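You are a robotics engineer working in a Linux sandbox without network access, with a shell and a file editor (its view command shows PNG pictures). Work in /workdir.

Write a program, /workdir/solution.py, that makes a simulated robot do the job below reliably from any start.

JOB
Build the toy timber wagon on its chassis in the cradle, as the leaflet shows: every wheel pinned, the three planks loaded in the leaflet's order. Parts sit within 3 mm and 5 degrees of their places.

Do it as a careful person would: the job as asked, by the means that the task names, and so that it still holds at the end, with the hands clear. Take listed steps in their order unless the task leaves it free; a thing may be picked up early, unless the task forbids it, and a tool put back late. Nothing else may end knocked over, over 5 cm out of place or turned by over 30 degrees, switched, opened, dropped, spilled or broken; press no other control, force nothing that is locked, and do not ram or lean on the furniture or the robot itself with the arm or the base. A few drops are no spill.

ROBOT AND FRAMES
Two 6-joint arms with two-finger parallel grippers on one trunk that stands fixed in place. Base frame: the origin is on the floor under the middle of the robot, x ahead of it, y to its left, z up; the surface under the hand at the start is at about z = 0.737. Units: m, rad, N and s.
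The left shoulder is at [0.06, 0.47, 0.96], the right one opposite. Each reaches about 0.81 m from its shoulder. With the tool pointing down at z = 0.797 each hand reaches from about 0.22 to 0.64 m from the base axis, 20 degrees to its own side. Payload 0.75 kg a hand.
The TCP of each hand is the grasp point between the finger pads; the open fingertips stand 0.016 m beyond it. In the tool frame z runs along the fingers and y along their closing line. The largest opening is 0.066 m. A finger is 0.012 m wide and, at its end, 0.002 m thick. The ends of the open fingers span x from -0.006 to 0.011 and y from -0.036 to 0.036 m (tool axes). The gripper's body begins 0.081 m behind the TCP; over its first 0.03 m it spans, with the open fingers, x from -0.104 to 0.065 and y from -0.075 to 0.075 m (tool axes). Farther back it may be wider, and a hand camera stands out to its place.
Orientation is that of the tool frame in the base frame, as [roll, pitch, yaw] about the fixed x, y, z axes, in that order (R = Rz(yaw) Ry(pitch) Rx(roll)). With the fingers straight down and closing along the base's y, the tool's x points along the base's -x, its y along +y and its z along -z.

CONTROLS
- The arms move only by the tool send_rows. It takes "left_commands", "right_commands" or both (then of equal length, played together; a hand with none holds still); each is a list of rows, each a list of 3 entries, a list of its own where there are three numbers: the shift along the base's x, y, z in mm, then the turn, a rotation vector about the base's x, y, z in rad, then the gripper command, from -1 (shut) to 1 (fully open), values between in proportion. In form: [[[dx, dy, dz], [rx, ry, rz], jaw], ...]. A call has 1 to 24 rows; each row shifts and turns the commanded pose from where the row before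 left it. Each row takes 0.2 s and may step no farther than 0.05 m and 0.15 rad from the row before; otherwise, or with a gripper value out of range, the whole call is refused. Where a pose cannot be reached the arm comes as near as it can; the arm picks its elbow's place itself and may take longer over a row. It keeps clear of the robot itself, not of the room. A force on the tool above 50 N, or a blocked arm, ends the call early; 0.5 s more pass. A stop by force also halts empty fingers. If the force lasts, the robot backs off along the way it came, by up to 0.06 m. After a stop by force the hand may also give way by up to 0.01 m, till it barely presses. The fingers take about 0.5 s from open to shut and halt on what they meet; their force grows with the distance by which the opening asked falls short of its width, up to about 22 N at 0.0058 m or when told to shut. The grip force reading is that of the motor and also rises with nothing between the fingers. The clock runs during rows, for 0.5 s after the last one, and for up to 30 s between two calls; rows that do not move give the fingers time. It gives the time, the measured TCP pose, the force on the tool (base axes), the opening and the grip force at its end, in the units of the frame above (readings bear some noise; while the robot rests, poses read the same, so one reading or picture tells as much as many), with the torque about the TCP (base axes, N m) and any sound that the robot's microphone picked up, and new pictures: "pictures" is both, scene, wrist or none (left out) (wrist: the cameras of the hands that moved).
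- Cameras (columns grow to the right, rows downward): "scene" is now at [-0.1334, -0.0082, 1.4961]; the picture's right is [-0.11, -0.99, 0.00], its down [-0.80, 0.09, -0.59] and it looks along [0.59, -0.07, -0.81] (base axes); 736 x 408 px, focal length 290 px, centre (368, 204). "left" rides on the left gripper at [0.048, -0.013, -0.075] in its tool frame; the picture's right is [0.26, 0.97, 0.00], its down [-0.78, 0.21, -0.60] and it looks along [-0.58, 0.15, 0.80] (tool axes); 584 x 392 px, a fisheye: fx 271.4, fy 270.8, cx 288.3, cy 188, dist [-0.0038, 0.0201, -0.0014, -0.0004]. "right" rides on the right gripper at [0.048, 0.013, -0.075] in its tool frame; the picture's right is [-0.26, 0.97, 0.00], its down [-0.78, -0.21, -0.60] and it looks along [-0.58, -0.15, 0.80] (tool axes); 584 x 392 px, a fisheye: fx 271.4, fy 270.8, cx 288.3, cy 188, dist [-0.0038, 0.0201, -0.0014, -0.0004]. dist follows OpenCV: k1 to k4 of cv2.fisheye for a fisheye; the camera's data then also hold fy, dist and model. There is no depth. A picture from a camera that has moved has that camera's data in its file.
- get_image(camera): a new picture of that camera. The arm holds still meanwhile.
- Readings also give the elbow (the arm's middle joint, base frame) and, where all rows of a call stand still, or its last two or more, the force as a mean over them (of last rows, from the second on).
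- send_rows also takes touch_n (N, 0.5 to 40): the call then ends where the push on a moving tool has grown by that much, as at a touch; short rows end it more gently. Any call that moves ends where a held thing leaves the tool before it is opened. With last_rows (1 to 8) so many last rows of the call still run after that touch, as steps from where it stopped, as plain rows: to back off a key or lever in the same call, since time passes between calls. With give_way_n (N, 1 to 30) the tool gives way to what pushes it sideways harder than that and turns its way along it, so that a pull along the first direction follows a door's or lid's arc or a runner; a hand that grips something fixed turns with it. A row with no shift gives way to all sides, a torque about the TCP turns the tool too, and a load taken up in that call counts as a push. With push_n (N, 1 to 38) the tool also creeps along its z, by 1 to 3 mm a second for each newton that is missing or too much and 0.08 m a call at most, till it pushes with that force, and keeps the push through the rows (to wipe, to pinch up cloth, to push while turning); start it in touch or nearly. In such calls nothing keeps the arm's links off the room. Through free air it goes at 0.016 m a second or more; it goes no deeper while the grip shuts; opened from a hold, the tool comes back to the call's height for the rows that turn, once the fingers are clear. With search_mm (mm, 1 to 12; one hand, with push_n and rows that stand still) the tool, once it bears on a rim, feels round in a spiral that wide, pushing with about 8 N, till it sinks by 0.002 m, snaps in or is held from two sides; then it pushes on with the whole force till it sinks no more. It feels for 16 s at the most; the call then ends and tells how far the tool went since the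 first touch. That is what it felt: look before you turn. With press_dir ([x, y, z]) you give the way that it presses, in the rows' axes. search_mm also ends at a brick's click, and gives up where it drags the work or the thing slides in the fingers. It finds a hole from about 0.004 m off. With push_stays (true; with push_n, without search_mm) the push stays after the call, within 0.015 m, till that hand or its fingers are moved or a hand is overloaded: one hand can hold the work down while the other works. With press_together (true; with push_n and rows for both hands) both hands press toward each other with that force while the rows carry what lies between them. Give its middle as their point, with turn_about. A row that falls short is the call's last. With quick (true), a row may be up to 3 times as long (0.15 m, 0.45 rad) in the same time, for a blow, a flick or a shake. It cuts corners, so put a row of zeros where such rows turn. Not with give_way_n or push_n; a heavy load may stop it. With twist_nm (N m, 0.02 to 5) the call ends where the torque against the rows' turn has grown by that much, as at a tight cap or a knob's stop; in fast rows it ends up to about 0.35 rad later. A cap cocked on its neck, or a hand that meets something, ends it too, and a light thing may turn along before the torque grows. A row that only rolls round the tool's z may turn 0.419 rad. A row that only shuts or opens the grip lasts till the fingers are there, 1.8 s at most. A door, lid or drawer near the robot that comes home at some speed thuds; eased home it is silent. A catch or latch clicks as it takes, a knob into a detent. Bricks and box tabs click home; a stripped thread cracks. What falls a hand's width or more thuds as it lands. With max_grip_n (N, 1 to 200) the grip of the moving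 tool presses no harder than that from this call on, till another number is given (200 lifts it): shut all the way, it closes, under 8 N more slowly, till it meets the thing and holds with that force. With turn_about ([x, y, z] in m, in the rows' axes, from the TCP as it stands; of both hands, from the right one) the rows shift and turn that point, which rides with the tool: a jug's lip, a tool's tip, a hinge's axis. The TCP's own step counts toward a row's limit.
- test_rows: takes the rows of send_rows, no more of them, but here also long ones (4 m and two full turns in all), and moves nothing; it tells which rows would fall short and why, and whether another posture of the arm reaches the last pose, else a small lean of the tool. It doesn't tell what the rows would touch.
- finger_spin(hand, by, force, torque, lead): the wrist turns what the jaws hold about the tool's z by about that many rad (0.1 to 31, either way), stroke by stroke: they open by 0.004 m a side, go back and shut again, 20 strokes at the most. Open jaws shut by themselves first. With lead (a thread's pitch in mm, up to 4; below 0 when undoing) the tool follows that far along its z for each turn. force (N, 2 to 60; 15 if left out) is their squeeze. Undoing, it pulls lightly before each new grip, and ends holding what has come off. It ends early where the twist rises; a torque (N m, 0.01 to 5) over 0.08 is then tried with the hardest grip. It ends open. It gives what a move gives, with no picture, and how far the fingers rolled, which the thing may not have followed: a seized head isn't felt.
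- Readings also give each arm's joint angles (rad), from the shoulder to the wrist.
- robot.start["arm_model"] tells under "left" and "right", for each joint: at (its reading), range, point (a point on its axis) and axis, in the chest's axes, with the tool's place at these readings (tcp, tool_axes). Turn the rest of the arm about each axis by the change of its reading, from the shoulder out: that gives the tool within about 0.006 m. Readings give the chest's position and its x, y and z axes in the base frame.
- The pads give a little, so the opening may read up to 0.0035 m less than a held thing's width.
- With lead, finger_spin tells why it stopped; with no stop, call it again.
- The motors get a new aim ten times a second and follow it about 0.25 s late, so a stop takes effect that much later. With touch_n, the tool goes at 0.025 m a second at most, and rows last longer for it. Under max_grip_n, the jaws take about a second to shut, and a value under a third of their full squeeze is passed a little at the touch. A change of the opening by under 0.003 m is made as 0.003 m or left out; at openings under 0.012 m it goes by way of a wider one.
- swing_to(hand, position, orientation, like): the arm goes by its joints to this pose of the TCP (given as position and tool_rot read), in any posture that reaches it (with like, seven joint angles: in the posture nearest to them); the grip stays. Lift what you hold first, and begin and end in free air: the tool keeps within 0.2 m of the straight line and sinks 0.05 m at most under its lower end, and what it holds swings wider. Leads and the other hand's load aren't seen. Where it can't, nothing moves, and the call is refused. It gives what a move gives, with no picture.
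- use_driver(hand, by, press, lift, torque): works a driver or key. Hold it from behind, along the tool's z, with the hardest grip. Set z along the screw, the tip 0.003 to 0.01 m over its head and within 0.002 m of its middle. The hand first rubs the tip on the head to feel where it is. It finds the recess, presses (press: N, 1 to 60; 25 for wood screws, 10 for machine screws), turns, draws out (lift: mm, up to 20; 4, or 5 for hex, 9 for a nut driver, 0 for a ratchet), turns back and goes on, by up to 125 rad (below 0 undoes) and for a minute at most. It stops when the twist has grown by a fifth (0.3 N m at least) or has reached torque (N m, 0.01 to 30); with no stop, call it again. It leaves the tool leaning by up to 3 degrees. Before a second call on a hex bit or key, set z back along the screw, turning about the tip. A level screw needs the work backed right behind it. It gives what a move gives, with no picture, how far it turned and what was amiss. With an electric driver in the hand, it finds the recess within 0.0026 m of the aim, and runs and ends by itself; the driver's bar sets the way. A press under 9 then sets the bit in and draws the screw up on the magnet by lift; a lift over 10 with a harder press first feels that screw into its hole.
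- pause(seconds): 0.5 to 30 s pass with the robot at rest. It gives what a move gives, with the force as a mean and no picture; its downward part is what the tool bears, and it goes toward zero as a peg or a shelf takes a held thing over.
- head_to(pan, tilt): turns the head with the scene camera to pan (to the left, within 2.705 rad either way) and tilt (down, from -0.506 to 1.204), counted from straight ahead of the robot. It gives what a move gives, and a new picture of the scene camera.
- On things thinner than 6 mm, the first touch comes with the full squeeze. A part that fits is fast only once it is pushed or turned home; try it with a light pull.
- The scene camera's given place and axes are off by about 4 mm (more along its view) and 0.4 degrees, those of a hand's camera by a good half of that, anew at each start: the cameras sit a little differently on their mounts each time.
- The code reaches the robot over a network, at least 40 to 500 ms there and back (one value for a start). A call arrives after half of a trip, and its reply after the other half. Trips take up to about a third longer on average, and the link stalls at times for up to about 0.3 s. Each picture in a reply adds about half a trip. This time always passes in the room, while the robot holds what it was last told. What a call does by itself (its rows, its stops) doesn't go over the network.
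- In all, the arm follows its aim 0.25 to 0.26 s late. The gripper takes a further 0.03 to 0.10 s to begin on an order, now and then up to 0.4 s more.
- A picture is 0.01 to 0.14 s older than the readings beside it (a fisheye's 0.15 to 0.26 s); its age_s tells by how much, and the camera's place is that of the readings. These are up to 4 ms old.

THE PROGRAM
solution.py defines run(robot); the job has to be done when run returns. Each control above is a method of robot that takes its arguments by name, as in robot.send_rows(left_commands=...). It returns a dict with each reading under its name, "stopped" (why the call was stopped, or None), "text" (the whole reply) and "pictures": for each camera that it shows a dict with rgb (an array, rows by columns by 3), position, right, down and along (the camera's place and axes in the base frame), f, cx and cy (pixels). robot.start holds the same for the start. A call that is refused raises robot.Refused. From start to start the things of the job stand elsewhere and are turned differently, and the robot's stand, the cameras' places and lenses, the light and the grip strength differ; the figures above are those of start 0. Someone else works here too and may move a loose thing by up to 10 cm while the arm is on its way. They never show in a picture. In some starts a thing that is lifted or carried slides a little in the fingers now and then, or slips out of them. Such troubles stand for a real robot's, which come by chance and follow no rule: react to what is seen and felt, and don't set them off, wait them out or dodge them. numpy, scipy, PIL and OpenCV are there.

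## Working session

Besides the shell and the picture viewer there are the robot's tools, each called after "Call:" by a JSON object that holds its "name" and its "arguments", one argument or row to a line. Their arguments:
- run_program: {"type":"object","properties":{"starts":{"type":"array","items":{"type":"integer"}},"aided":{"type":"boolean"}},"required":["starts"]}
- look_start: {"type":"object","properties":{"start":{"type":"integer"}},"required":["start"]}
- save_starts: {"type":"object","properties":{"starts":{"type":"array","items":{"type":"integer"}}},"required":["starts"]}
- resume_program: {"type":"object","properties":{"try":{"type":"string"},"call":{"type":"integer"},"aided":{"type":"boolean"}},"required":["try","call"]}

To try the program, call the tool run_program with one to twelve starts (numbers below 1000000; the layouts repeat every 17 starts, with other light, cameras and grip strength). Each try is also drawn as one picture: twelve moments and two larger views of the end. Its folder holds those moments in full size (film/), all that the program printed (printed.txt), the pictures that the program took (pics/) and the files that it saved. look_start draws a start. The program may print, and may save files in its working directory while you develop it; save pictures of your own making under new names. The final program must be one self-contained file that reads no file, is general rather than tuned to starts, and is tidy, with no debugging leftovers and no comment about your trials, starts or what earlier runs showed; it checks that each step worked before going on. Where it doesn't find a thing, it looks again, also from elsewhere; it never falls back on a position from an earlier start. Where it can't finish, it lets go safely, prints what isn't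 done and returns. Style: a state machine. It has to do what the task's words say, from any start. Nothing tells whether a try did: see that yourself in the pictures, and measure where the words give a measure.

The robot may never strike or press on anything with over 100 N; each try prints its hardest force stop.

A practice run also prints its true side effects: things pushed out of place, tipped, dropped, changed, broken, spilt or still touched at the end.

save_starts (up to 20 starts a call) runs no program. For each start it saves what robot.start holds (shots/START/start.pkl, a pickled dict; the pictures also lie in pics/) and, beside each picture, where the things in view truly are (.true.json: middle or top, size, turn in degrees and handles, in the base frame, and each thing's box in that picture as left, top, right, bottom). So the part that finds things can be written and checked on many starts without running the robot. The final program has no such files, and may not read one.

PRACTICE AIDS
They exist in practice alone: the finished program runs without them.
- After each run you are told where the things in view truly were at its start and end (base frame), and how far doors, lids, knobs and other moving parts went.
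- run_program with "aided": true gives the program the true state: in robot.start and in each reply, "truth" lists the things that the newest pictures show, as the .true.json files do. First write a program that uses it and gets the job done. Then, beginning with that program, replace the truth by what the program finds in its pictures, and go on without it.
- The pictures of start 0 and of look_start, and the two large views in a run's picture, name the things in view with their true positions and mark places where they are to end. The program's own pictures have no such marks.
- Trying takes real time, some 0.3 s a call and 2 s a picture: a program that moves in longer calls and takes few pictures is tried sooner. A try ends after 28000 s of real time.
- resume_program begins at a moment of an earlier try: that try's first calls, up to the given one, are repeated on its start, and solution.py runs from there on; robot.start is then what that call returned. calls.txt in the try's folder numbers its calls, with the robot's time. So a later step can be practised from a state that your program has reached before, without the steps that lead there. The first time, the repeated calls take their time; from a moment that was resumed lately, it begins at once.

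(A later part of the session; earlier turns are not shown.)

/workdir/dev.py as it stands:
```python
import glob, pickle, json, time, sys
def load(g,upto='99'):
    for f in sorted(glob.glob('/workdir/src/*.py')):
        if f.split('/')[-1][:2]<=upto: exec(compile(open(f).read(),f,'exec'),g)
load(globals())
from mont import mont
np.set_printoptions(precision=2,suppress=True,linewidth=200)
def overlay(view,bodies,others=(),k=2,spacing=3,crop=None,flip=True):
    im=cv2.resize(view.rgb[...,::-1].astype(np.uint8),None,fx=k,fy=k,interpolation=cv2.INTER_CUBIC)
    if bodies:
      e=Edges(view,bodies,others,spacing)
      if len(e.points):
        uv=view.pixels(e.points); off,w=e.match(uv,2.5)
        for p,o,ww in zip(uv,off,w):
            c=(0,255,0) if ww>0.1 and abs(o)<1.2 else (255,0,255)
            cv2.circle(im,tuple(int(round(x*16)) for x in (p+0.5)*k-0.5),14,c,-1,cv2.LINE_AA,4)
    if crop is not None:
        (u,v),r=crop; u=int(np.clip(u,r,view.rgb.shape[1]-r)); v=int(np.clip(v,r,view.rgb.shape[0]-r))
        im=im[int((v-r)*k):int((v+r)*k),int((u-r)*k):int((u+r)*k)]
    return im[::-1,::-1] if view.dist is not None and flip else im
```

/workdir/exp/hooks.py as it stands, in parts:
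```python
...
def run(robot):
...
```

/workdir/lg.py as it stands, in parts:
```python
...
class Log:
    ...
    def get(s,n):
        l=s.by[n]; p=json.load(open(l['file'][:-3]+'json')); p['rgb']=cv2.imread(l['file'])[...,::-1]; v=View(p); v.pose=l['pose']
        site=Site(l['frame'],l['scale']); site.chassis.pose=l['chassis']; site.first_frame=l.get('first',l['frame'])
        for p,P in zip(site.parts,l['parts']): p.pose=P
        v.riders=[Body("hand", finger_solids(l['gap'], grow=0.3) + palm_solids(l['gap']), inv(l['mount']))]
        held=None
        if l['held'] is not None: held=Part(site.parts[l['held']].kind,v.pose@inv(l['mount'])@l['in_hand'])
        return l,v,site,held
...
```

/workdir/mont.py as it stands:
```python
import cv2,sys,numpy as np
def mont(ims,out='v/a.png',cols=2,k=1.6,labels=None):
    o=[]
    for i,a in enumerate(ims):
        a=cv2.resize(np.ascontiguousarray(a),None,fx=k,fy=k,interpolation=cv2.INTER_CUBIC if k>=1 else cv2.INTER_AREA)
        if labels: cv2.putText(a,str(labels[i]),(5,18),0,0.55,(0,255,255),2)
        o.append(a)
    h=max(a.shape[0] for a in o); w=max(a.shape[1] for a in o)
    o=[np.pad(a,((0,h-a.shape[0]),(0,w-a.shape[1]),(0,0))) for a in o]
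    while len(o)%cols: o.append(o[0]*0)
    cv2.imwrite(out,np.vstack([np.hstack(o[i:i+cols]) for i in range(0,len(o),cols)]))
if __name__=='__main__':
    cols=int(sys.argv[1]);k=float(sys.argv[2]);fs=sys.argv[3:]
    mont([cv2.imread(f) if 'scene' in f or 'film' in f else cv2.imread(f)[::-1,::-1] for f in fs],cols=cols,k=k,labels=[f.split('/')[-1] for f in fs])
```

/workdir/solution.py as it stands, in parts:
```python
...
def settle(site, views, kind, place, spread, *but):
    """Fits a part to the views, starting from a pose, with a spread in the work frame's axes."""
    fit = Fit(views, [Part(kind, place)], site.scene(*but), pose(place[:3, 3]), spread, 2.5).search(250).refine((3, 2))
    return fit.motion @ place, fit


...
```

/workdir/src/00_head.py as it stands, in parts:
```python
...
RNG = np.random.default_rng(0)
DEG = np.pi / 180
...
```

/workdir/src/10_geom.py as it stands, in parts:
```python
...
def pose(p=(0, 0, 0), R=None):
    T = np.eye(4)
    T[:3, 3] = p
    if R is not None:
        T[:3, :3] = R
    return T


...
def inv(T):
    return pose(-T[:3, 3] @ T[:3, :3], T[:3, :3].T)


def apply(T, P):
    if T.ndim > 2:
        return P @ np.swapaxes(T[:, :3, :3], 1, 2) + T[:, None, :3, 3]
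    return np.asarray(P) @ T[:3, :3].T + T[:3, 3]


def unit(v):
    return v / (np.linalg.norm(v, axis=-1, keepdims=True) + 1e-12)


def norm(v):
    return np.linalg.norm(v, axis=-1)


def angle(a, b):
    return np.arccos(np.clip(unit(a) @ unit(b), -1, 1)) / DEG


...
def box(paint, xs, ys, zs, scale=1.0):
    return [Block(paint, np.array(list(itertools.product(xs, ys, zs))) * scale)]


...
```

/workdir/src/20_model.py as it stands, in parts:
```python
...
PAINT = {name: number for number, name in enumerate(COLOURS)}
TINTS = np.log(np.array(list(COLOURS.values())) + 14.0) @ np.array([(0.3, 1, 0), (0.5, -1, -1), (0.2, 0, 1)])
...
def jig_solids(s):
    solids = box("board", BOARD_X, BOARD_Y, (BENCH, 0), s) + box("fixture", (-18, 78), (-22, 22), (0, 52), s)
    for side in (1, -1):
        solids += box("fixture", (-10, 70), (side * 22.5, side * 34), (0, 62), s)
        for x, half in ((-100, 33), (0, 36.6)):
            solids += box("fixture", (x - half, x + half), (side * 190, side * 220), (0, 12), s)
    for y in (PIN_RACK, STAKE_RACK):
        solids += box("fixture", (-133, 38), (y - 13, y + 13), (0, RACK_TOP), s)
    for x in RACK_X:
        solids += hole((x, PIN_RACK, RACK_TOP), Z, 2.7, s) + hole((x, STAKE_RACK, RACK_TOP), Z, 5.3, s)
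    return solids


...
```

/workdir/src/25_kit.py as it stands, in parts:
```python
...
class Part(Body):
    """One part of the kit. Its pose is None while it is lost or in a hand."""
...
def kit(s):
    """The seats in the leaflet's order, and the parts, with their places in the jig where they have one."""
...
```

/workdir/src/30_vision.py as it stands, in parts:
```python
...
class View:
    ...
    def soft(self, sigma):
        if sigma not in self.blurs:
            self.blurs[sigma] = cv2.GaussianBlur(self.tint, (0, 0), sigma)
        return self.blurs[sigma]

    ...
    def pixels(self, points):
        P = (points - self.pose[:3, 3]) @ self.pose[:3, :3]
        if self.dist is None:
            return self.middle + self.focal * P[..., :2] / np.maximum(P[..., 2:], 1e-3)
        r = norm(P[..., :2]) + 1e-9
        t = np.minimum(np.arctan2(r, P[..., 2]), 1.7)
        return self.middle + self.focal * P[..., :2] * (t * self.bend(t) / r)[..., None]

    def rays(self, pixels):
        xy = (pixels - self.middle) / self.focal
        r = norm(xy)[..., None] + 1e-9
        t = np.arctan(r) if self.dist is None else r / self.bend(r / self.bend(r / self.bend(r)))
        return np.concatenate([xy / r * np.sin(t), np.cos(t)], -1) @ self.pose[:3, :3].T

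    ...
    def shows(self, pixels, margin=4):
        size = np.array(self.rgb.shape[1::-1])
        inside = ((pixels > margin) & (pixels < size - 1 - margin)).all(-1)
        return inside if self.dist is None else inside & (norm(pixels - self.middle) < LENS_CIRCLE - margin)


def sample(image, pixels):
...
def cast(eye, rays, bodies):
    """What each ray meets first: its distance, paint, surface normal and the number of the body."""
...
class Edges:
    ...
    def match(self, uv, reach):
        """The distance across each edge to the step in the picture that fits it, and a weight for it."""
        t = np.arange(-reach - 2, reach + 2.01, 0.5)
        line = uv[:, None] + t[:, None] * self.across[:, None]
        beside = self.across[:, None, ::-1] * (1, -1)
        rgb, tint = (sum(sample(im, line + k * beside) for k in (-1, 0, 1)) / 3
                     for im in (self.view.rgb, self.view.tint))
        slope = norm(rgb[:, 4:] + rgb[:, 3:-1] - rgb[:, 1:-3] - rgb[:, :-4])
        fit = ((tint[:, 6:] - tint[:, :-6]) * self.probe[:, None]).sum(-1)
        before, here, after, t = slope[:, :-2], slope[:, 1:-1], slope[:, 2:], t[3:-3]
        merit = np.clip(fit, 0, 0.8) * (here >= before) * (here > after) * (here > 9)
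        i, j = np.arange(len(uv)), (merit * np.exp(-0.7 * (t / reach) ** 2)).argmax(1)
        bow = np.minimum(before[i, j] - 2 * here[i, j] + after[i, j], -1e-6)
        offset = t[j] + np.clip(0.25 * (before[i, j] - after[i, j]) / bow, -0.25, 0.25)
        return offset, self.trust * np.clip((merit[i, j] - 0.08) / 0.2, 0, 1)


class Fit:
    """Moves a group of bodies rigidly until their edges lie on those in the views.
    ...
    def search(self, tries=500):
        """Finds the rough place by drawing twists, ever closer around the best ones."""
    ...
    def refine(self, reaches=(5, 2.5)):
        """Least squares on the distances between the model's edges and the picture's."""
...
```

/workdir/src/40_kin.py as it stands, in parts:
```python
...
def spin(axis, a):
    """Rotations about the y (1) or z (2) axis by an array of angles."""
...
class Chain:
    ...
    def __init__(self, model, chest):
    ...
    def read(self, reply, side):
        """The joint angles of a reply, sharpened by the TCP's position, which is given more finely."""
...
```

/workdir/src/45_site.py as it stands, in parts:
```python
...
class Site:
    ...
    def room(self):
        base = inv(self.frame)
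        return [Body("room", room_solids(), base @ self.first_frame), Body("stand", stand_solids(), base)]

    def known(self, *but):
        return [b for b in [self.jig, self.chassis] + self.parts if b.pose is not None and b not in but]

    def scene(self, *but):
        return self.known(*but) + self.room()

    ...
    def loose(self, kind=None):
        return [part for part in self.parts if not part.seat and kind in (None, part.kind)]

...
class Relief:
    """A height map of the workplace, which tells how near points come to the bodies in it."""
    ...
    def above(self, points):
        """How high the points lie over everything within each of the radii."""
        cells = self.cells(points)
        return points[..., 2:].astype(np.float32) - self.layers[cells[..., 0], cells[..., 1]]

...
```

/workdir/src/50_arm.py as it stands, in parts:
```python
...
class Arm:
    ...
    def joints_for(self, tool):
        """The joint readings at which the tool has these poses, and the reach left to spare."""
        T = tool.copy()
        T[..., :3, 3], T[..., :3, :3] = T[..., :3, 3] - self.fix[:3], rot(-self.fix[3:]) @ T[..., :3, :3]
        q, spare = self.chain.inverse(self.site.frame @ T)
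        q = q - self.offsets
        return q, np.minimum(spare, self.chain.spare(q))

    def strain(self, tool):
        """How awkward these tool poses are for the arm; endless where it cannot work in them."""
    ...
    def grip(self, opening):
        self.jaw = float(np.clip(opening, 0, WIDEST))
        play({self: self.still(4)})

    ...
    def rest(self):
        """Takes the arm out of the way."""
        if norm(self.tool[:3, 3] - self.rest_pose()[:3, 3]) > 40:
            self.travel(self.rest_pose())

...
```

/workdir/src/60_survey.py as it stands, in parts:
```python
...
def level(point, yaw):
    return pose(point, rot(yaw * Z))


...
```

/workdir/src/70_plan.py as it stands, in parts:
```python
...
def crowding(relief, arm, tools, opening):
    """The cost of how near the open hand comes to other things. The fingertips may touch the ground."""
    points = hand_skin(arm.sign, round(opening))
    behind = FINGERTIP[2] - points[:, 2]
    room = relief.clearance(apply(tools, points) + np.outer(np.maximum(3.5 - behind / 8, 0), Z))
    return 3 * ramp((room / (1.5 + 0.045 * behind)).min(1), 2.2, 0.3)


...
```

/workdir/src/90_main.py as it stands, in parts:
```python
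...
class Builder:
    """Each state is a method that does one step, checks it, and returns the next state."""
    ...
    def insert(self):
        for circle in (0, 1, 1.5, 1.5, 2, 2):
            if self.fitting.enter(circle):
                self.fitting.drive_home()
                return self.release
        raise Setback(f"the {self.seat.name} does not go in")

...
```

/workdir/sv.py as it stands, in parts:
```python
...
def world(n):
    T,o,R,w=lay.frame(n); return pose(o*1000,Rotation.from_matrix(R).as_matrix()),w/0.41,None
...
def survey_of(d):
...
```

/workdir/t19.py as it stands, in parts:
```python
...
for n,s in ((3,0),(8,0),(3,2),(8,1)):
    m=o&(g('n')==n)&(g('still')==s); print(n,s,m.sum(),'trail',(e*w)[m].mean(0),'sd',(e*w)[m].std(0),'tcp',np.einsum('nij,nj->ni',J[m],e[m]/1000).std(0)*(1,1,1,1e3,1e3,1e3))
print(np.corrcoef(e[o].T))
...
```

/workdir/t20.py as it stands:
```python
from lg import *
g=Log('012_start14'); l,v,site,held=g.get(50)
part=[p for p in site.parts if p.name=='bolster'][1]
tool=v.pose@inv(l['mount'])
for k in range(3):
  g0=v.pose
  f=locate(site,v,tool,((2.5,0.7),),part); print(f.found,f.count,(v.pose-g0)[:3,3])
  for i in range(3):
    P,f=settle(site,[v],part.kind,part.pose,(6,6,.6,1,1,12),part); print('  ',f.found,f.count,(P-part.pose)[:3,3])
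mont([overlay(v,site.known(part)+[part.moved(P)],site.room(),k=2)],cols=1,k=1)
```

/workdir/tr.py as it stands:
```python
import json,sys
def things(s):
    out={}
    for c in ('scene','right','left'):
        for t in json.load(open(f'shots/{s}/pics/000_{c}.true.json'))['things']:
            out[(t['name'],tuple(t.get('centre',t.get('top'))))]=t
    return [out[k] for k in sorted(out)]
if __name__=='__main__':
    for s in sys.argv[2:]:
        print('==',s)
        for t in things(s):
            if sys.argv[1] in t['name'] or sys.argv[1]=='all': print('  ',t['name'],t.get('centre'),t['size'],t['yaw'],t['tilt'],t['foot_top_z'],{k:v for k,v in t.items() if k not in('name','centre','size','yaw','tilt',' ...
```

View /workdir/v/a.png

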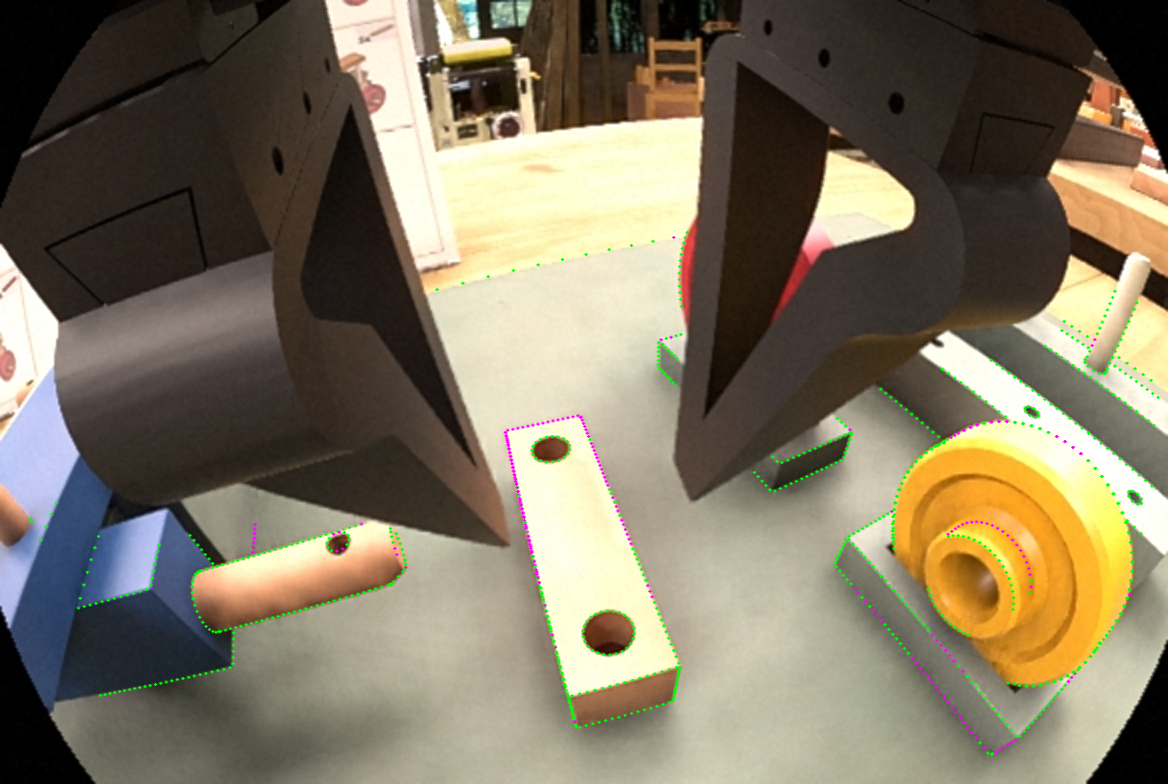

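```bash
cd /workdir && python3 - <<'E'
import re
s=open('src/30_vision.py').read()
s=s.replace("""        merit = np.clip(fit, 0, 0.8) * (here >= before) * (here > after) * (here > 9)
""","""        sharp = 0.25 * np.clip((here - 20) / 40, 0, 1) * (fit > -0.03)
        merit = np.clip(fit + sharp, 0, 0.9) * (here >= before) * (here > after) * (here > 9)
""")
open('src/30_vision.py','w').write(s)
E
python3 t20.py | head -4; cat > t21.py <<'E'
from lg import *
ims=[]
for r,N in (('012_start6',None),):
  g=Log(r)
  for l in g.L[12:]:
    _,v,site,held=g.get(l['n'])
    for x in (-100,0):
      for k in (1,-1):
        p=np.array([x,k*205,6.])*site.scale
        if v.shows(v.pixels(p),50) and norm(p-v.pose[:3,3])<170 and cast(v.pose[:3,3],unit(p-v.pose[:3,3])[None],v.hand+([held] if held else []))[3][0]<0:
            ims.append((l['n'],x,overlay(v,site.known(),site.room()+([held] if held else []),k=2,crop=(v.pixels(p),90))))
print([(a,b) for a,b,_ in ims])
ims=ims[::max(1,len(ims)//12)][:12]
mont([i[2] for i in ims],cols=4,k=1,labels=['%d %d'%i[:2] for i in ims])
E
python3 t21.py
```

```text
0.8892781503132531 405.21222871283703 [ 0.39 -0.93 -0.85]
   0.9535480258521137 214.1947304893812 [-0.11  0.05  0.2 ]
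   0.947654510625775 212.8656122802237 [-0.18  0.13  0.31]
   0.9467995064123556 212.66252733151336 [-0.18  0.13  0.31]
[(51, -100), (53, -100), (57, -100), (72, -100), (93, -100), (114, 0), (134, 0), (214, -100), (220, -100), (258, -100), (260, -100), (264, -100), (270, -100)]
```

View /workdir/v/a.png

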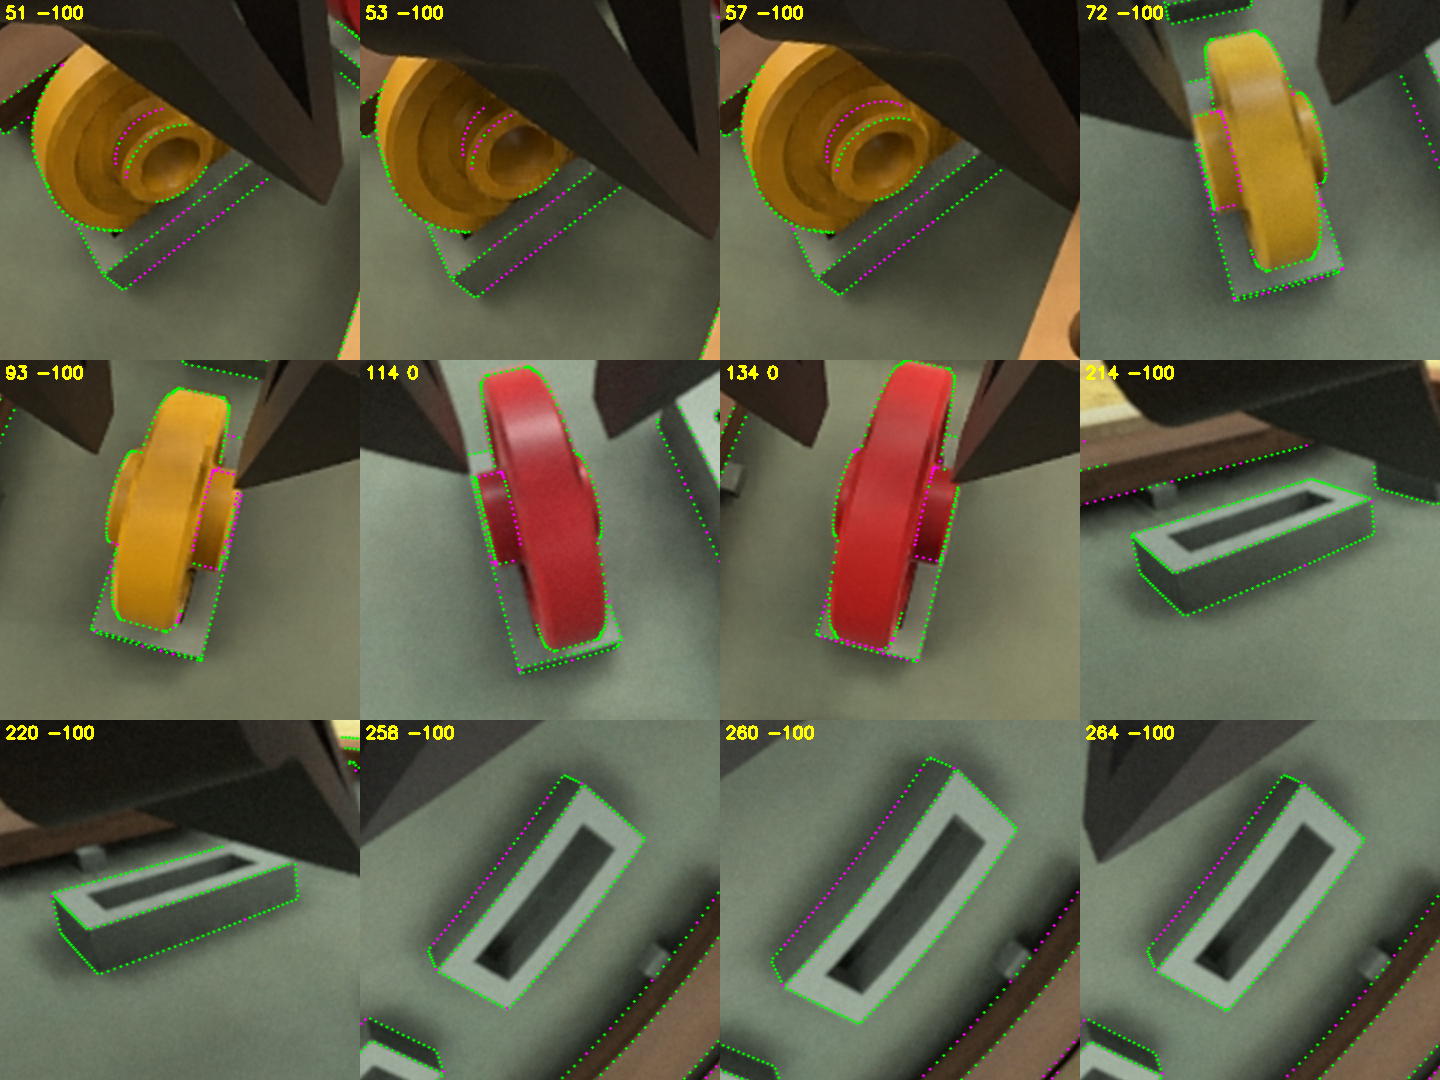

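```bash
cd /workdir && python3 - <<'E'
s=open('src/20_model.py').read()
s=s.replace("""(side * 190, side * 220), (0, 12), s)
""","""(side * 190, side * 220), (0, 12), s)
            solids += box("hole", (x - half + 8, x + half - 8), (side * 197.4, side * 212.6), (11.9, 12.05), s)
""")
open('src/20_model.py','w').write(s)
E
cat > t22.py <<'E'
from sv import *
n=6
B,s,_=world(n); rep=pickle.load(open(f'shots/{n}/start.pkl','rb'))
class R: start=rep
b=Builder(R); site=b.site; site.__init__(B,0.98)
def options(kind,place,relief,arm,grip):
    tools=place@kind.turns@grip.pose; tools=tools[tools[:,2,2]<-0.2]
    if not len(tools): return tools,np.zeros(0)
    c=4*tools[:,2,1]**2+0.6*tools[:,2,0]**2+np.min([e+crowding(relief,arm,tools,grip.width+p) for p,e in ((13,0),(9,.3),(5,.9))],0)
    return tools[c<np.inf],c[c<np.inf]
tasks=[]
for seat in site.seats:
    P=[p for p in site.loose(seat.kind)]; part=min(P,key=lambda p:0 if p.pose is None else norm((p.pose-seat.place)[:3,3]))
    relief=Relief(site.scene(part)); O=[]
    for arm in b.arms:
        for g in seat.kind.grips:
            if g.cost<np.inf:
                o=[options(seat.kind,pl,relief,arm,g) for pl in (seat.place,part.pose) if pl is not None]
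                if all(len(x[1]) for x in o): O.append((arm,g,o))
    tasks.append((seat.name,O)); part.pose=seat.place; part.seat=seat; seat.part=part
def costs(F):
    site.frame=F; out=[]
    for name,O in tasks:
        best=(np.inf,0,0)
        for arm,g,o in O:
            C=[arm.strain(t)+c for t,c in o]; c=g.cost+sum(x.min() for x in C)
            if c<best[0]: T=o[0][0][C[0].argmin()]; best=(c,angle(T[:3,2],-Z),min(arm.joints_for(t[x.argmin()])[1] for (t,_),x in zip(o,C)))
        out.append(best)
    return np.array(out)
if __name__=='__main__':
  print([t[0] for t in tasks])
  for yaw in (-14,-5,5,14):
    print('yaw',yaw,'   y:',*['%6d'%y for y in range(-100,141,20)])
    for x in range(400,541,20):
        print('   x %d   '%x,*['%3.1f/%-2d'%(c.max(),c.argmax()) for y in range(-100,141,20) for c in [costs(level((x,y,750),yaw*DEG))[:,0]]])
E
time python3 t22.py
```

```text
['front right wheel', 'front left wheel', 'rear right wheel', 'rear left wheel', 'rear right linchpin', 'front right linchpin', 'rear left linchpin', 'front left linchpin', 'rear bolster', 'front bolster', 'rear left stake', 'rear right stake', 'front left stake', 'front right stake', 'dark plank', 'pale plank', 'reddish plank']
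yaw -14    y:   -100    -80    -60    -40    -20      0     20     40     60     80    100    120    140
   x 400    inf/14 5.1/14 2.1/14 1.4/14 1.0/14 0.7/0  0.9/10 1.0/10 1.2/10 1.5/10 1.8/10 2.2/10 1.8/10
   x 420    inf/14 5.6/14 3.4/16 2.4/16 1.7/16 1.3/16 1.1/16 1.1/10 1.5/10 1.7/10 2.1/10 2.7/10 2.1/10
   x 440    inf/14 inf/14 inf/16 inf/16 3.7/16 2.7/16 2.0/16 1.7/16 1.6/10 2.0/10 2.5/10 3.6/10 2.6/10
   x 460    inf/14 inf/14 inf/14 inf/16 inf/16 inf/16 inf/16 inf/16 2.9/16 2.5/10 3.3/10 7.2/10 3.2/10
   x 480    inf/14 inf/14 inf/14 inf/14 inf/16 inf/16 inf/16 inf/16 inf/16 inf/16 inf/16 inf/10 3.8/10
   x 500    inf/3  inf/14 inf/14 inf/14 inf/14 inf/14 inf/16 inf/16 inf/16 inf/16 inf/8  inf/8  inf/8 
   x 520    inf/3  inf/3  inf/14 inf/14 inf/14 inf/14 inf/14 inf/16 inf/8  inf/8  inf/8  inf/8  inf/8 
   x 540    inf/3  inf/3  inf/3  inf/14 inf/14 inf/14 inf/14 inf/8  inf/8  inf/8  inf/8  inf/8  inf/8 
yaw -5    y:   -100    -80    -60    -40    -20      0     20     40     60     80    100    120    140
   x 400    inf/14 5.4/14 2.5/14 1.7/14 1.2/14 0.8/10 1.0/10 1.1/10 1.4/10 1.7/10 2.2/10 2.6/10 3.1/10
   x 420    inf/14 inf/14 5.0/14 2.1/14 1.4/14 1.1/14 1.1/10 1.3/10 1.7/10 2.0/10 2.5/10 3.4/10 4.1/10
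   x 440    inf/14 inf/14 5.5/14 2.6/14 1.8/14 1.3/14 1.3/10 1.6/10 1.9/10 3.0/2  3.2/10 4.8/10 inf/10
   x 460    inf/14 inf/14 inf/14 5.2/14 2.3/14 1.6/14 1.6/8  1.9/10 2.3/10 3.8/2  4.6/10 inf/10 inf/10
   x 480    inf/14 inf/14 inf/14 6.0/14 3.2/15 2.1/14 2.3/8  3.0/8  3.8/2  4.3/10 inf/10 inf/10 inf/10
   x 500    inf/14 inf/14 inf/14 inf/14 5.7/14 3.7/16 3.9/8  inf/8  inf/8  inf/10 inf/10 inf/10 inf/10
   x 520    inf/3  inf/14 inf/14 inf/14 inf/14 inf/8  inf/8  inf/8  inf/8  inf/8  inf/8  inf/8  inf/10
   x 540    inf/3  inf/3  inf/8  inf/8  inf/8  inf/8  inf/8  inf/8  inf/8  inf/8  inf/8  inf/2  inf/4 
yaw 5    y:   -100    -80    -60    -40    -20      0     20     40     60     80    100    120    140
   x 400    inf/14 inf/14 5.2/14 2.2/14 1.5/14 0.9/14 1.0/10 1.3/10 1.5/10 1.9/10 2.6/10 4.0/2  inf/10
   x 420    inf/14 inf/14 inf/14 2.7/14 1.9/14 1.3/14 1.2/10 1.5/10 1.9/10 2.4/10 3.3/2  4.4/10 inf/10
   x 440    inf/14 inf/14 inf/14 5.2/14 2.3/14 1.6/14 1.5/10 1.9/10 2.2/10 2.7/10 4.4/2  inf/10 inf/10
   x 460    inf/14 inf/14 inf/14 inf/14 3.3/15 2.0/14 1.8/10 2.1/10 2.6/10 3.8/2  inf/10 inf/10 inf/10
   x 480    inf/14 inf/14 inf/14 inf/14 5.4/14 2.6/14 2.1/10 2.6/10 3.6/10 inf/10 inf/10 inf/10 inf/2 
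   x 500    inf/14 inf/14 inf/8  inf/8  inf/14 5.1/14 2.7/10 3.5/10 inf/10 inf/10 inf/10 inf/2  inf/2 
   x 520    inf/8  inf/8  inf/8  inf/8  inf/8  inf/8  5.0/14 inf/10 inf/10 inf/10 inf/2  inf/2  inf/2 
   x 540    inf/8  inf/8  inf/8  inf/8  inf/8  inf/8  inf/8  inf/8  inf/8  inf/2  inf/2  inf/2  inf/2 
yaw 14    y:   -100    -80    -60    -40    -20      0     20     40     60     80    100    120    140
   x 400    inf/14 inf/14 inf/14 2.9/14 1.8/14 1.2/14 1.1/10 1.4/10 1.7/10 2.1/10 2.8/10 4.3/10 inf/10
   x 420    inf/14 inf/14 inf/14 inf/14 2.3/14 1.6/14 1.4/10 1.6/10 2.0/10 2.7/10 3.6/10 inf/10 inf/10
   x 440    inf/14 inf/14 inf/14 inf/14 5.1/14 2.0/14 1.6/10 2.0/10 2.6/10 3.3/10 5.1/10 inf/10 inf/10
   x 460    inf/14 inf/14 inf/14 inf/14 inf/14 2.6/14 2.0/10 2.4/10 3.0/10 4.4/10 inf/10 inf/10 inf/2 
   x 480    inf/14 inf/14 inf/14 inf/14 inf/14 5.2/14 2.3/14 2.8/10 4.2/10 inf/10 inf/10 inf/2  inf/2 
   x 500    inf/8  inf/14 inf/14 inf/14 inf/14 inf/14 4.9/14 4.1/10 inf/10 inf/10 inf/2  inf/2  inf/2 
   x 520    inf/8  inf/8  inf/8  inf/14 inf/14 inf/14 inf/14 inf/10 inf/10 inf/2  inf/2  inf/2  inf/2 
   x 540    inf/8  inf/8  inf/8  inf/8  inf/14 inf/14 inf/10 inf/10 inf/2  inf/2  inf/2  inf/2  inf/2 
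real	0m57.686s
user	1m1.380s
sys	0m0.864s
```

```bash
cd /workdir && cat tr.py | head -20; python3 - <<'E'
import glob,json,collections
c=collections.Counter()
for f in glob.glob('shots/*/pics/*.true.json'):
    d=json.load(open(f)); d=d if isinstance(d,list) else d.get('things',d)
    for t in d: c[t['name']]+=1
print(c)
E
python3 - <<'E'
import sys; sys.path.insert(0,'/workdir')
import cv2
from mont import mont
N=[2,4,7,13,15,16]
mont([cv2.imread(f'/workdir/shots/{n}/pics/000_scene.png')[30:290,90:650] for n in N],cols=2,k=1.3,labels=[str(n) for n in N])
E
```

```text
import json,sys
def things(s):
    out={}
    for c in ('scene','right','left'):
        for t in json.load(open(f'shots/{s}/pics/000_{c}.true.json'))['things']:
            out[(t['name'],tuple(t.get('centre',t.get('top'))))]=t
    return [out[k] for k in sorted(out)]
if __name__=='__main__':
    for s in sys.argv[2:]:
        print('==',s)
        for t in things(s):
            if sys.argv[1] in t['name'] or sys.argv[1]=='all': print('  ',t['name'],t.get('centre'),t['size'],t['yaw'],t['tilt'],t['foot_top_z'],{k:v for k,v in t.items() if k not in('name','centre','size','yaw','tilt','foot_top_z','box')} or '')
Counter({'wagon stake': 258, 'linchpin': 249, 'small wheel': 132, 'large wheel': 132, 'wagon bolster': 132, 'dark toy plank': 66, 'pale toy plank': 66, 'reddish toy plank': 15, 'wagon chassis': 3, 'wagon jig board': 3})
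```

View /workdir/v/a.png

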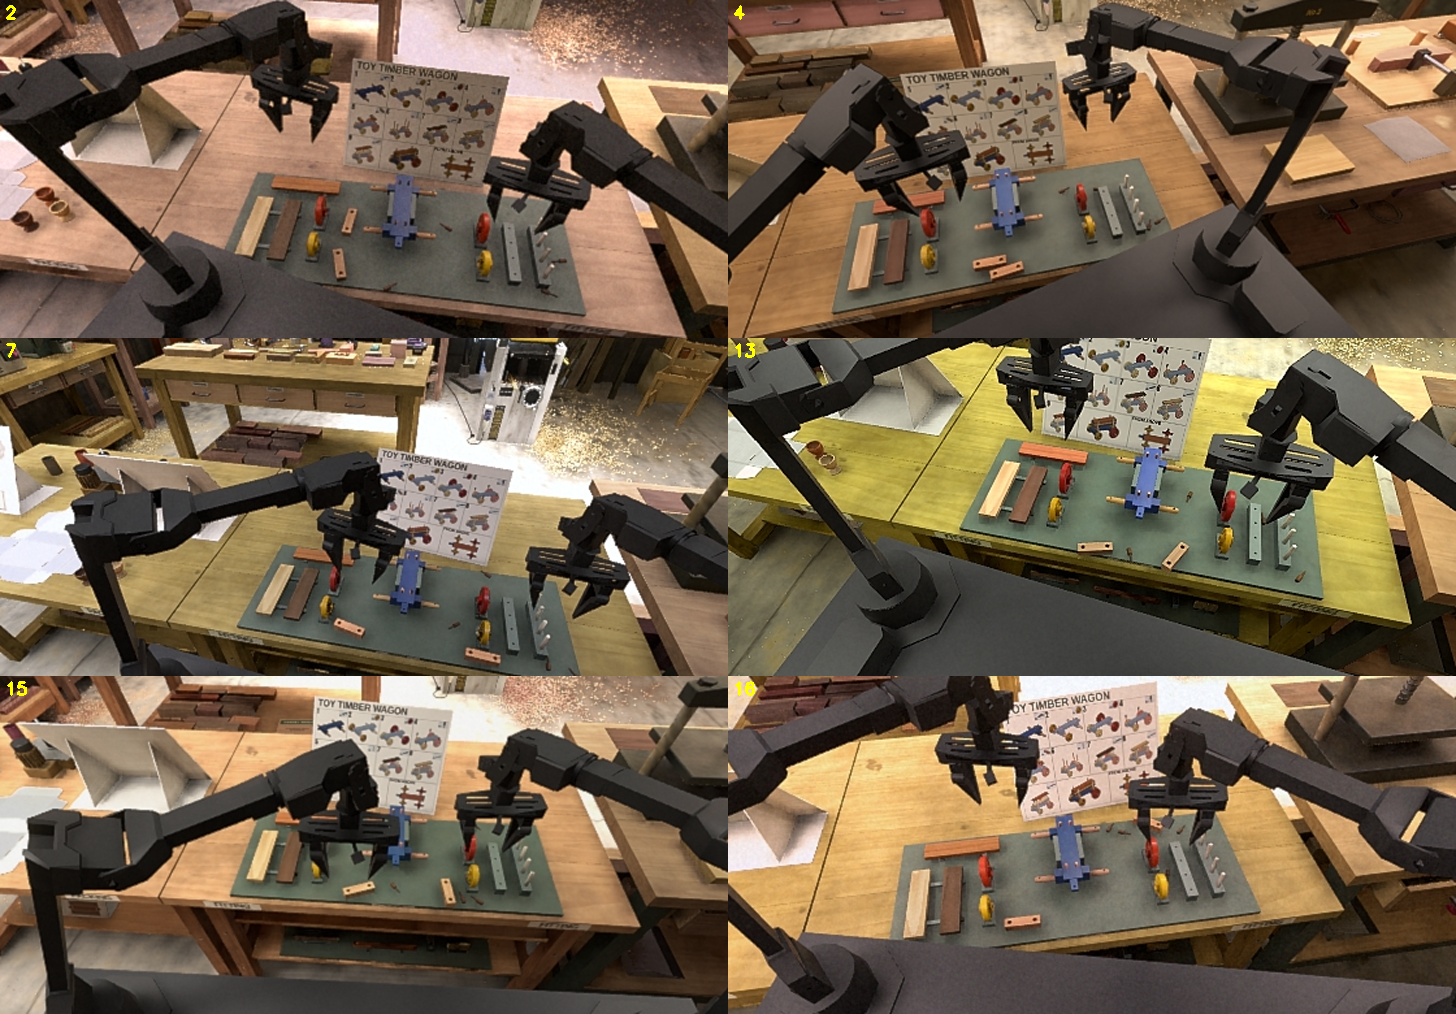

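```bash
cd /workdir
cp src/65_find.py old/65_find_draft.py; cat > src/65_find.py <<'E'


# ---------------------------------------------------------------- finding loose parts

class Stain:
    """Where a view shows the paint of a kind of part in front of the known things."""

    def __init__(self, view, bodies, kind):
        rows, columns = view.tint.shape[:2]
        pixels = np.moveaxis(np.mgrid[0:rows:2, 0:columns:2][::-1], 0, -1) + 0.5
        depth, paint, _, _ = cast(view.pose[:3, 3], view.rays(pixels.reshape(-1, 2)), bodies + view.hand)
        paint[~view.shows(pixels).ravel()] = PAINT["robot"]
        self.depth, paint = (a.reshape(pixels.shape[:2]).repeat(2, 0).repeat(2, 1)
                             for a in (np.float32(np.minimum(depth, 1e4)), np.uint8(paint)))
        self.view, tint = view, view.soft(0.7)
        seen = {p: np.median(tint[paint == p], 0) for p in np.flatnonzero(np.bincount(paint.ravel()) > 150)}
        lit = TINTS + seen.get(PAINT["board"], TINTS[PAINT["board"]]) - TINTS[PAINT["board"]]
        behind = np.array([seen.get(p, own) for p, own in enumerate(lit)])
        contrast = self.weighed(lit[PAINT[kind.paint]] - behind)
        telling = (norm(contrast) > 0.15) & (np.arange(len(lit)) > PAINT["finger"])
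        around = [near(paint, np.ones((5, 5))) for near in (cv2.erode, cv2.dilate)] + [paint]
        self.telling = np.float32(telling[around].all(0))
        share = np.min([self.share(self.weighed(tint - behind[p]), contrast[p]) for p in around], 0) * self.telling
        width = int(3.5 * np.median(kind.half) * view.focal[0] / np.percentile(self.depth[paint > PAINT["finger"]], 5))
        self.like = np.clip(3 * cv2.morphologyEx(np.float32(share), cv2.MORPH_TOPHAT, np.ones((width, width))) - 0.6, 0, 1)

    @staticmethod
    def weighed(change):
        """A change of tint, with less weight on darkening, which a shadow may cause."""
        return np.concatenate([change[..., :1] * np.where(change[..., :1] > 0, 0.7, 0.25), change[..., 1:]], -1)

    @staticmethod
    def share(change, contrast):
        toward = np.maximum((change * unit(contrast)).sum(-1), 0)
        return toward / np.clip(norm(contrast), 0.2, 0.5) * np.clip(5 * toward / (norm(change) + 1e-6) - 1.7, 0, 1)

    def blobs(self, kind):
        """The middles of the stains that are large enough, a little in front of their backdrop."""
        mask = cv2.morphologyEx(np.uint8(self.like > 0.5), cv2.MORPH_OPEN, np.ones((3, 3)))
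        scale = self.depth / self.view.focal[0] * (self.depth < 480)
        thick = cv2.distanceTransform(mask, cv2.DIST_L2, 3) * scale
        count, labels = cv2.connectedComponents(mask)
        areas = np.bincount(labels.ravel(), scale.ravel() ** 2)
        for label in 1 + np.flatnonzero(areas[1:] > 0.3 * np.prod(np.sort(kind.half)[1:])):
            row, column = np.unravel_index((thick * (labels == label)).argmax(), mask.shape)
            if thick[row, column] > 0.4 * kind.half.min():
                ray = self.view.rays(np.array([column, row]))
                yield self.view.pose[:3, 3] + ray * (self.depth[row, column] - 1.5 * kind.half.min())

    def covers(self, points):
        """For each point, whether it shows in a stain (1), beside the stains (-1) or not at all (0)."""
        pixels = self.view.pixels(points)
        shown = self.view.shows(pixels) & (sample(self.depth, pixels) > norm(points - self.view.pose[:3, 3]) - 3)
        return (2 * sample(self.like, pixels) - 1) * sample(self.telling, pixels) * shown


def settle(site, views, kind, place, spread, *but):
    """Fits a part to the views, starting from a pose, with a spread in the work frame's axes."""
    fit = Fit(views, [Part(kind, place)], site.scene(*but), pose(place[:3, 3]), spread, 2.5).search(250).refine((3, 2))
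    return fit.motion @ place, fit


class Finder:
    """Looks for parts of one kind that are not accounted for."""

    def __init__(self, site, kind, views):
        self.site, self.kind = site, kind
        self.stains = [Stain(view, site.scene(), kind) for view in views]
        self.ground = Relief([site.jig] + site.room(), 2, (0,))
        self.shell = kind.hull[np.linspace(0, len(kind.hull) - 1, 70).astype(int)]
        self.core = self.shell * np.maximum(1 - 1.8 / kind.half, 0.7)

    def spots(self):
        spots = []
        for spot in (spot for stain in self.stains for spot in stain.blobs(self.kind)):
            if spot[2] < 150 and spot[0] < 330 and all(norm(spot - other) > 0.5 * self.kind.half.max() for other in spots):
                spots.append(spot)
        return spots

    def fill(self, stains, spot, rest):
        """The pose near a spot that keeps best within the stains: lying in a given way, or else leaning anyhow."""
        free, count = rest is None, 900
        axes = np.array([free, free, 1])
        poses = np.tile(pose(), (count, 1, 1))
        poses[:, :3, :3] = (Rotation.random(count, RNG).as_matrix() if free
                            else spin(2, RNG.uniform(0, 2 * np.pi, count)) @ rest[:3, :3])
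        poses[:, :3, 3] = spot - np.einsum("nij,nj->ni", poses[:, :3, :3], RNG.choice(self.core, count))
        for step in 0.7 ** np.arange(8):
            jolt = RNG.normal(0, step, (count, 6)) * (np.arange(count) >= 30)[:, None]
            poses[:, :3, :3] = Rotation.from_rotvec(0.3 * jolt[:, 3:] * axes).as_matrix() @ poses[:, :3, :3]
            poses[:, :3, 3] += jolt[:, :3] * (3 + self.kind.half.max() / 10)
            gap = self.ground.above(apply(poses, self.shell * 0.9)).min((1, 2)) - 0.1 * self.kind.half.min()
            poses[:, 2, 3] -= np.minimum(gap, 0) if free else gap
            cover = np.mean([stain.covers(apply(poses, self.core)).mean(1) for stain in stains], 0)
            poses = np.tile(poses[np.argsort(0.004 * free * gap - cover)[:30]], (count // 30, 1, 1))
        return cover.max(), poses[0]

    def identify(self, spot):
        """How surely a part lies at a spot, from 0 to 1, and its pose."""
        near = spot + RNG.normal(0, 0.3 * self.kind.half.max(), (40, 3))
        stains = sorted(self.stains, key=lambda s: -abs(s.covers(near)).mean() / norm(spot - s.view.pose[:3, 3]))[:3]
        guesses = [(*self.fill(stains, spot, rest), rest is None) for rest in self.kind.rests + [None]]
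        best = 0.0, pose(spot)
        for cover, place, free in guesses:
            if cover > max(0.1, max(map(first, guesses)) - 0.3):
                spread = (2, 2, 2, 8, 8, 8) if free else (2.5, 2.5, 0.5, 0.1, 0.1, 8)
                place, fit = settle(self.site, [stain.view for stain in stains], self.kind, place, spread)
                sure = fit.found * fit.count / (fit.count + 8) * min(1, 0.75 + 0.4 * cover) - 0.06 * free
                best = max(best, (sure, place), key=first)
        return best

    def candidates(self):
        return sorted(map(self.identify, self.spots()), key=first, reverse=True)


def first(pair):
    return pair[0]
E
cat > fd.py <<'E'
from sv import *
import lg
def data(d):
    if d.startswith('data/sv'):
        D,site,V,T=survey_of(d); return site,V,T
    g=lg.Log(d); L=g.L[:12]; site=g.get(g.L[12]['n'])[2]; site.seats,site.parts=kit(site.scale); V=[]; T=[]
    for l in L:
        v=g.get(l['n'])[1]; v.pose=pose(v.pose[:3,3]*site.scale/l['scale'],v.pose[:3,:3]); V.append(v)
        for t in l['truth'] or []:
            if 'centre' not in t: continue
            t['p']=apply(inv(site.frame),np.array(t['centre'])*1000)
            if not any(u['name']==t['name'] and norm(u['p']-t['p'])<5 for u in T): T.append(t)
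    return site,V,T
if __name__=='__main__':
  for d in sys.argv[1:]:
    site,V,T=data(d); s=site.scale; print(d)
    for kind in (site.parts[-1].kind,site.parts[-3].kind):
        t0=time.time(); F=Finder(site,kind,V); C=F.candidates(); tr=[t for t in T if kind.name in t['name']]; K=[]
        for q,P in C:
            if all(norm((P-Q)[:3,3])>12 for _,Q in K): K.append((q,P))
        for i,(q,P) in enumerate(K[:len(tr)+2]):
            c=apply(P,(0,0,-10*s*(kind.name=='linchpin'))); u=min(tr,key=lambda t:norm(t['p']-c))
            if q>0: print('   ',kind.name[:3],'%.2f'%q,c.round(0),'tilt %d/%d'%(angle(P[:3,2],Z),u['tilt']),'err',(c-u['p']).round(0) if norm(c-u['p'])<20 else 'FALSE')
        for p,(q,P) in zip([p for p in site.parts if p.kind is kind],K): p.pose=P
        print('      %d spots %.1fs'%(len(C),time.time()-t0))
E
python3 fd.py data/sv/start0 data/sv/start5 data/sv/start9 data/sv/start13 012_start14 012_start4
```

```text
Still running in the background as job /tmp/bash_jobs.1000/6f1d9c063626 (pid 3214).
```

```bash
cat /tmp/bash_jobs.1000/6f1d9c063626/stdout /tmp/bash_jobs.1000/6f1d9c063626/stderr; kill -- -$(cat /tmp/bash_jobs.1000/6f1d9c063626/pid); cd /workdir; cat > t23.py <<'E'
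from fd import *
site,V,T=data(sys.argv[1]); kind=site.parts[-1 if sys.argv[2]=='b' else -3].kind
t=time.time(); F=Finder(site,kind,V); print('stains',time.time()-t); t=time.time(); S=F.spots(); print(len(S),time.time()-t)
import cProfile,pstats
cProfile.run('F.identify(S[0])','/tmp/p'); pstats.Stats('/tmp/p').sort_stats('cumtime').print_stats(12)
ims=[]
for s in F.stains[:6] if sys.argv[2]!='b' else F.stains[::2]:
    im=s.view.rgb[...,::-1].copy(); im=im*(0.5+0.5*s.telling[...,None]); im[s.like>0.5]=(255,0,255); ims.append(np.uint8(im)[::-1,::-1])
mont(ims,cols=3,k=0.85)
E
timeout 200 python3 t23.py data/sv/start0 b | cut -c1-150 | grep -v '^$'
```

```text
stains 1.8079047203063965
55 0.06296324729919434
Mon Jan  4 08:25:40 2027    /tmp/p
         10666 function calls (10630 primitive calls) in 1.075 seconds
   Ordered by: cumulative time
   List reduced from 86 to 12 due to restriction <12>
   ncalls  tottime  percall  cumtime  percall filename:lineno(function)
        1    0.000    0.000    1.075    1.075 {built-in method builtins.exec}
        1    0.000    0.000    1.075    1.075 <string>:1(<module>)
        1    0.000    0.000    1.075    1.075 /workdir/src/65_find.py:98(identify)
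        5    0.014    0.003    1.073    0.215 /workdir/src/65_find.py:80(fill)
      132    0.039    0.000    0.909    0.007 /workdir/src/65_find.py:50(covers)
      848    0.393    0.000    0.393    0.000 {method 'reduce' of 'numpy.ufunc' objects}
      408    0.001    0.000    0.387    0.001 /workdir/src/10_geom.py:39(norm)
      132    0.196    0.001    0.375    0.003 /workdir/src/30_vision.py:35(pixels)
      132    0.072    0.001    0.280    0.002 /workdir/src/30_vision.py:53(shows)
  432/396    0.001    0.000    0.101    0.000 /workdir/src/30_vision.py:59(sample)
      132    0.000    0.000    0.099    0.001 {method 'all' of 'numpy.ndarray' objects}
```

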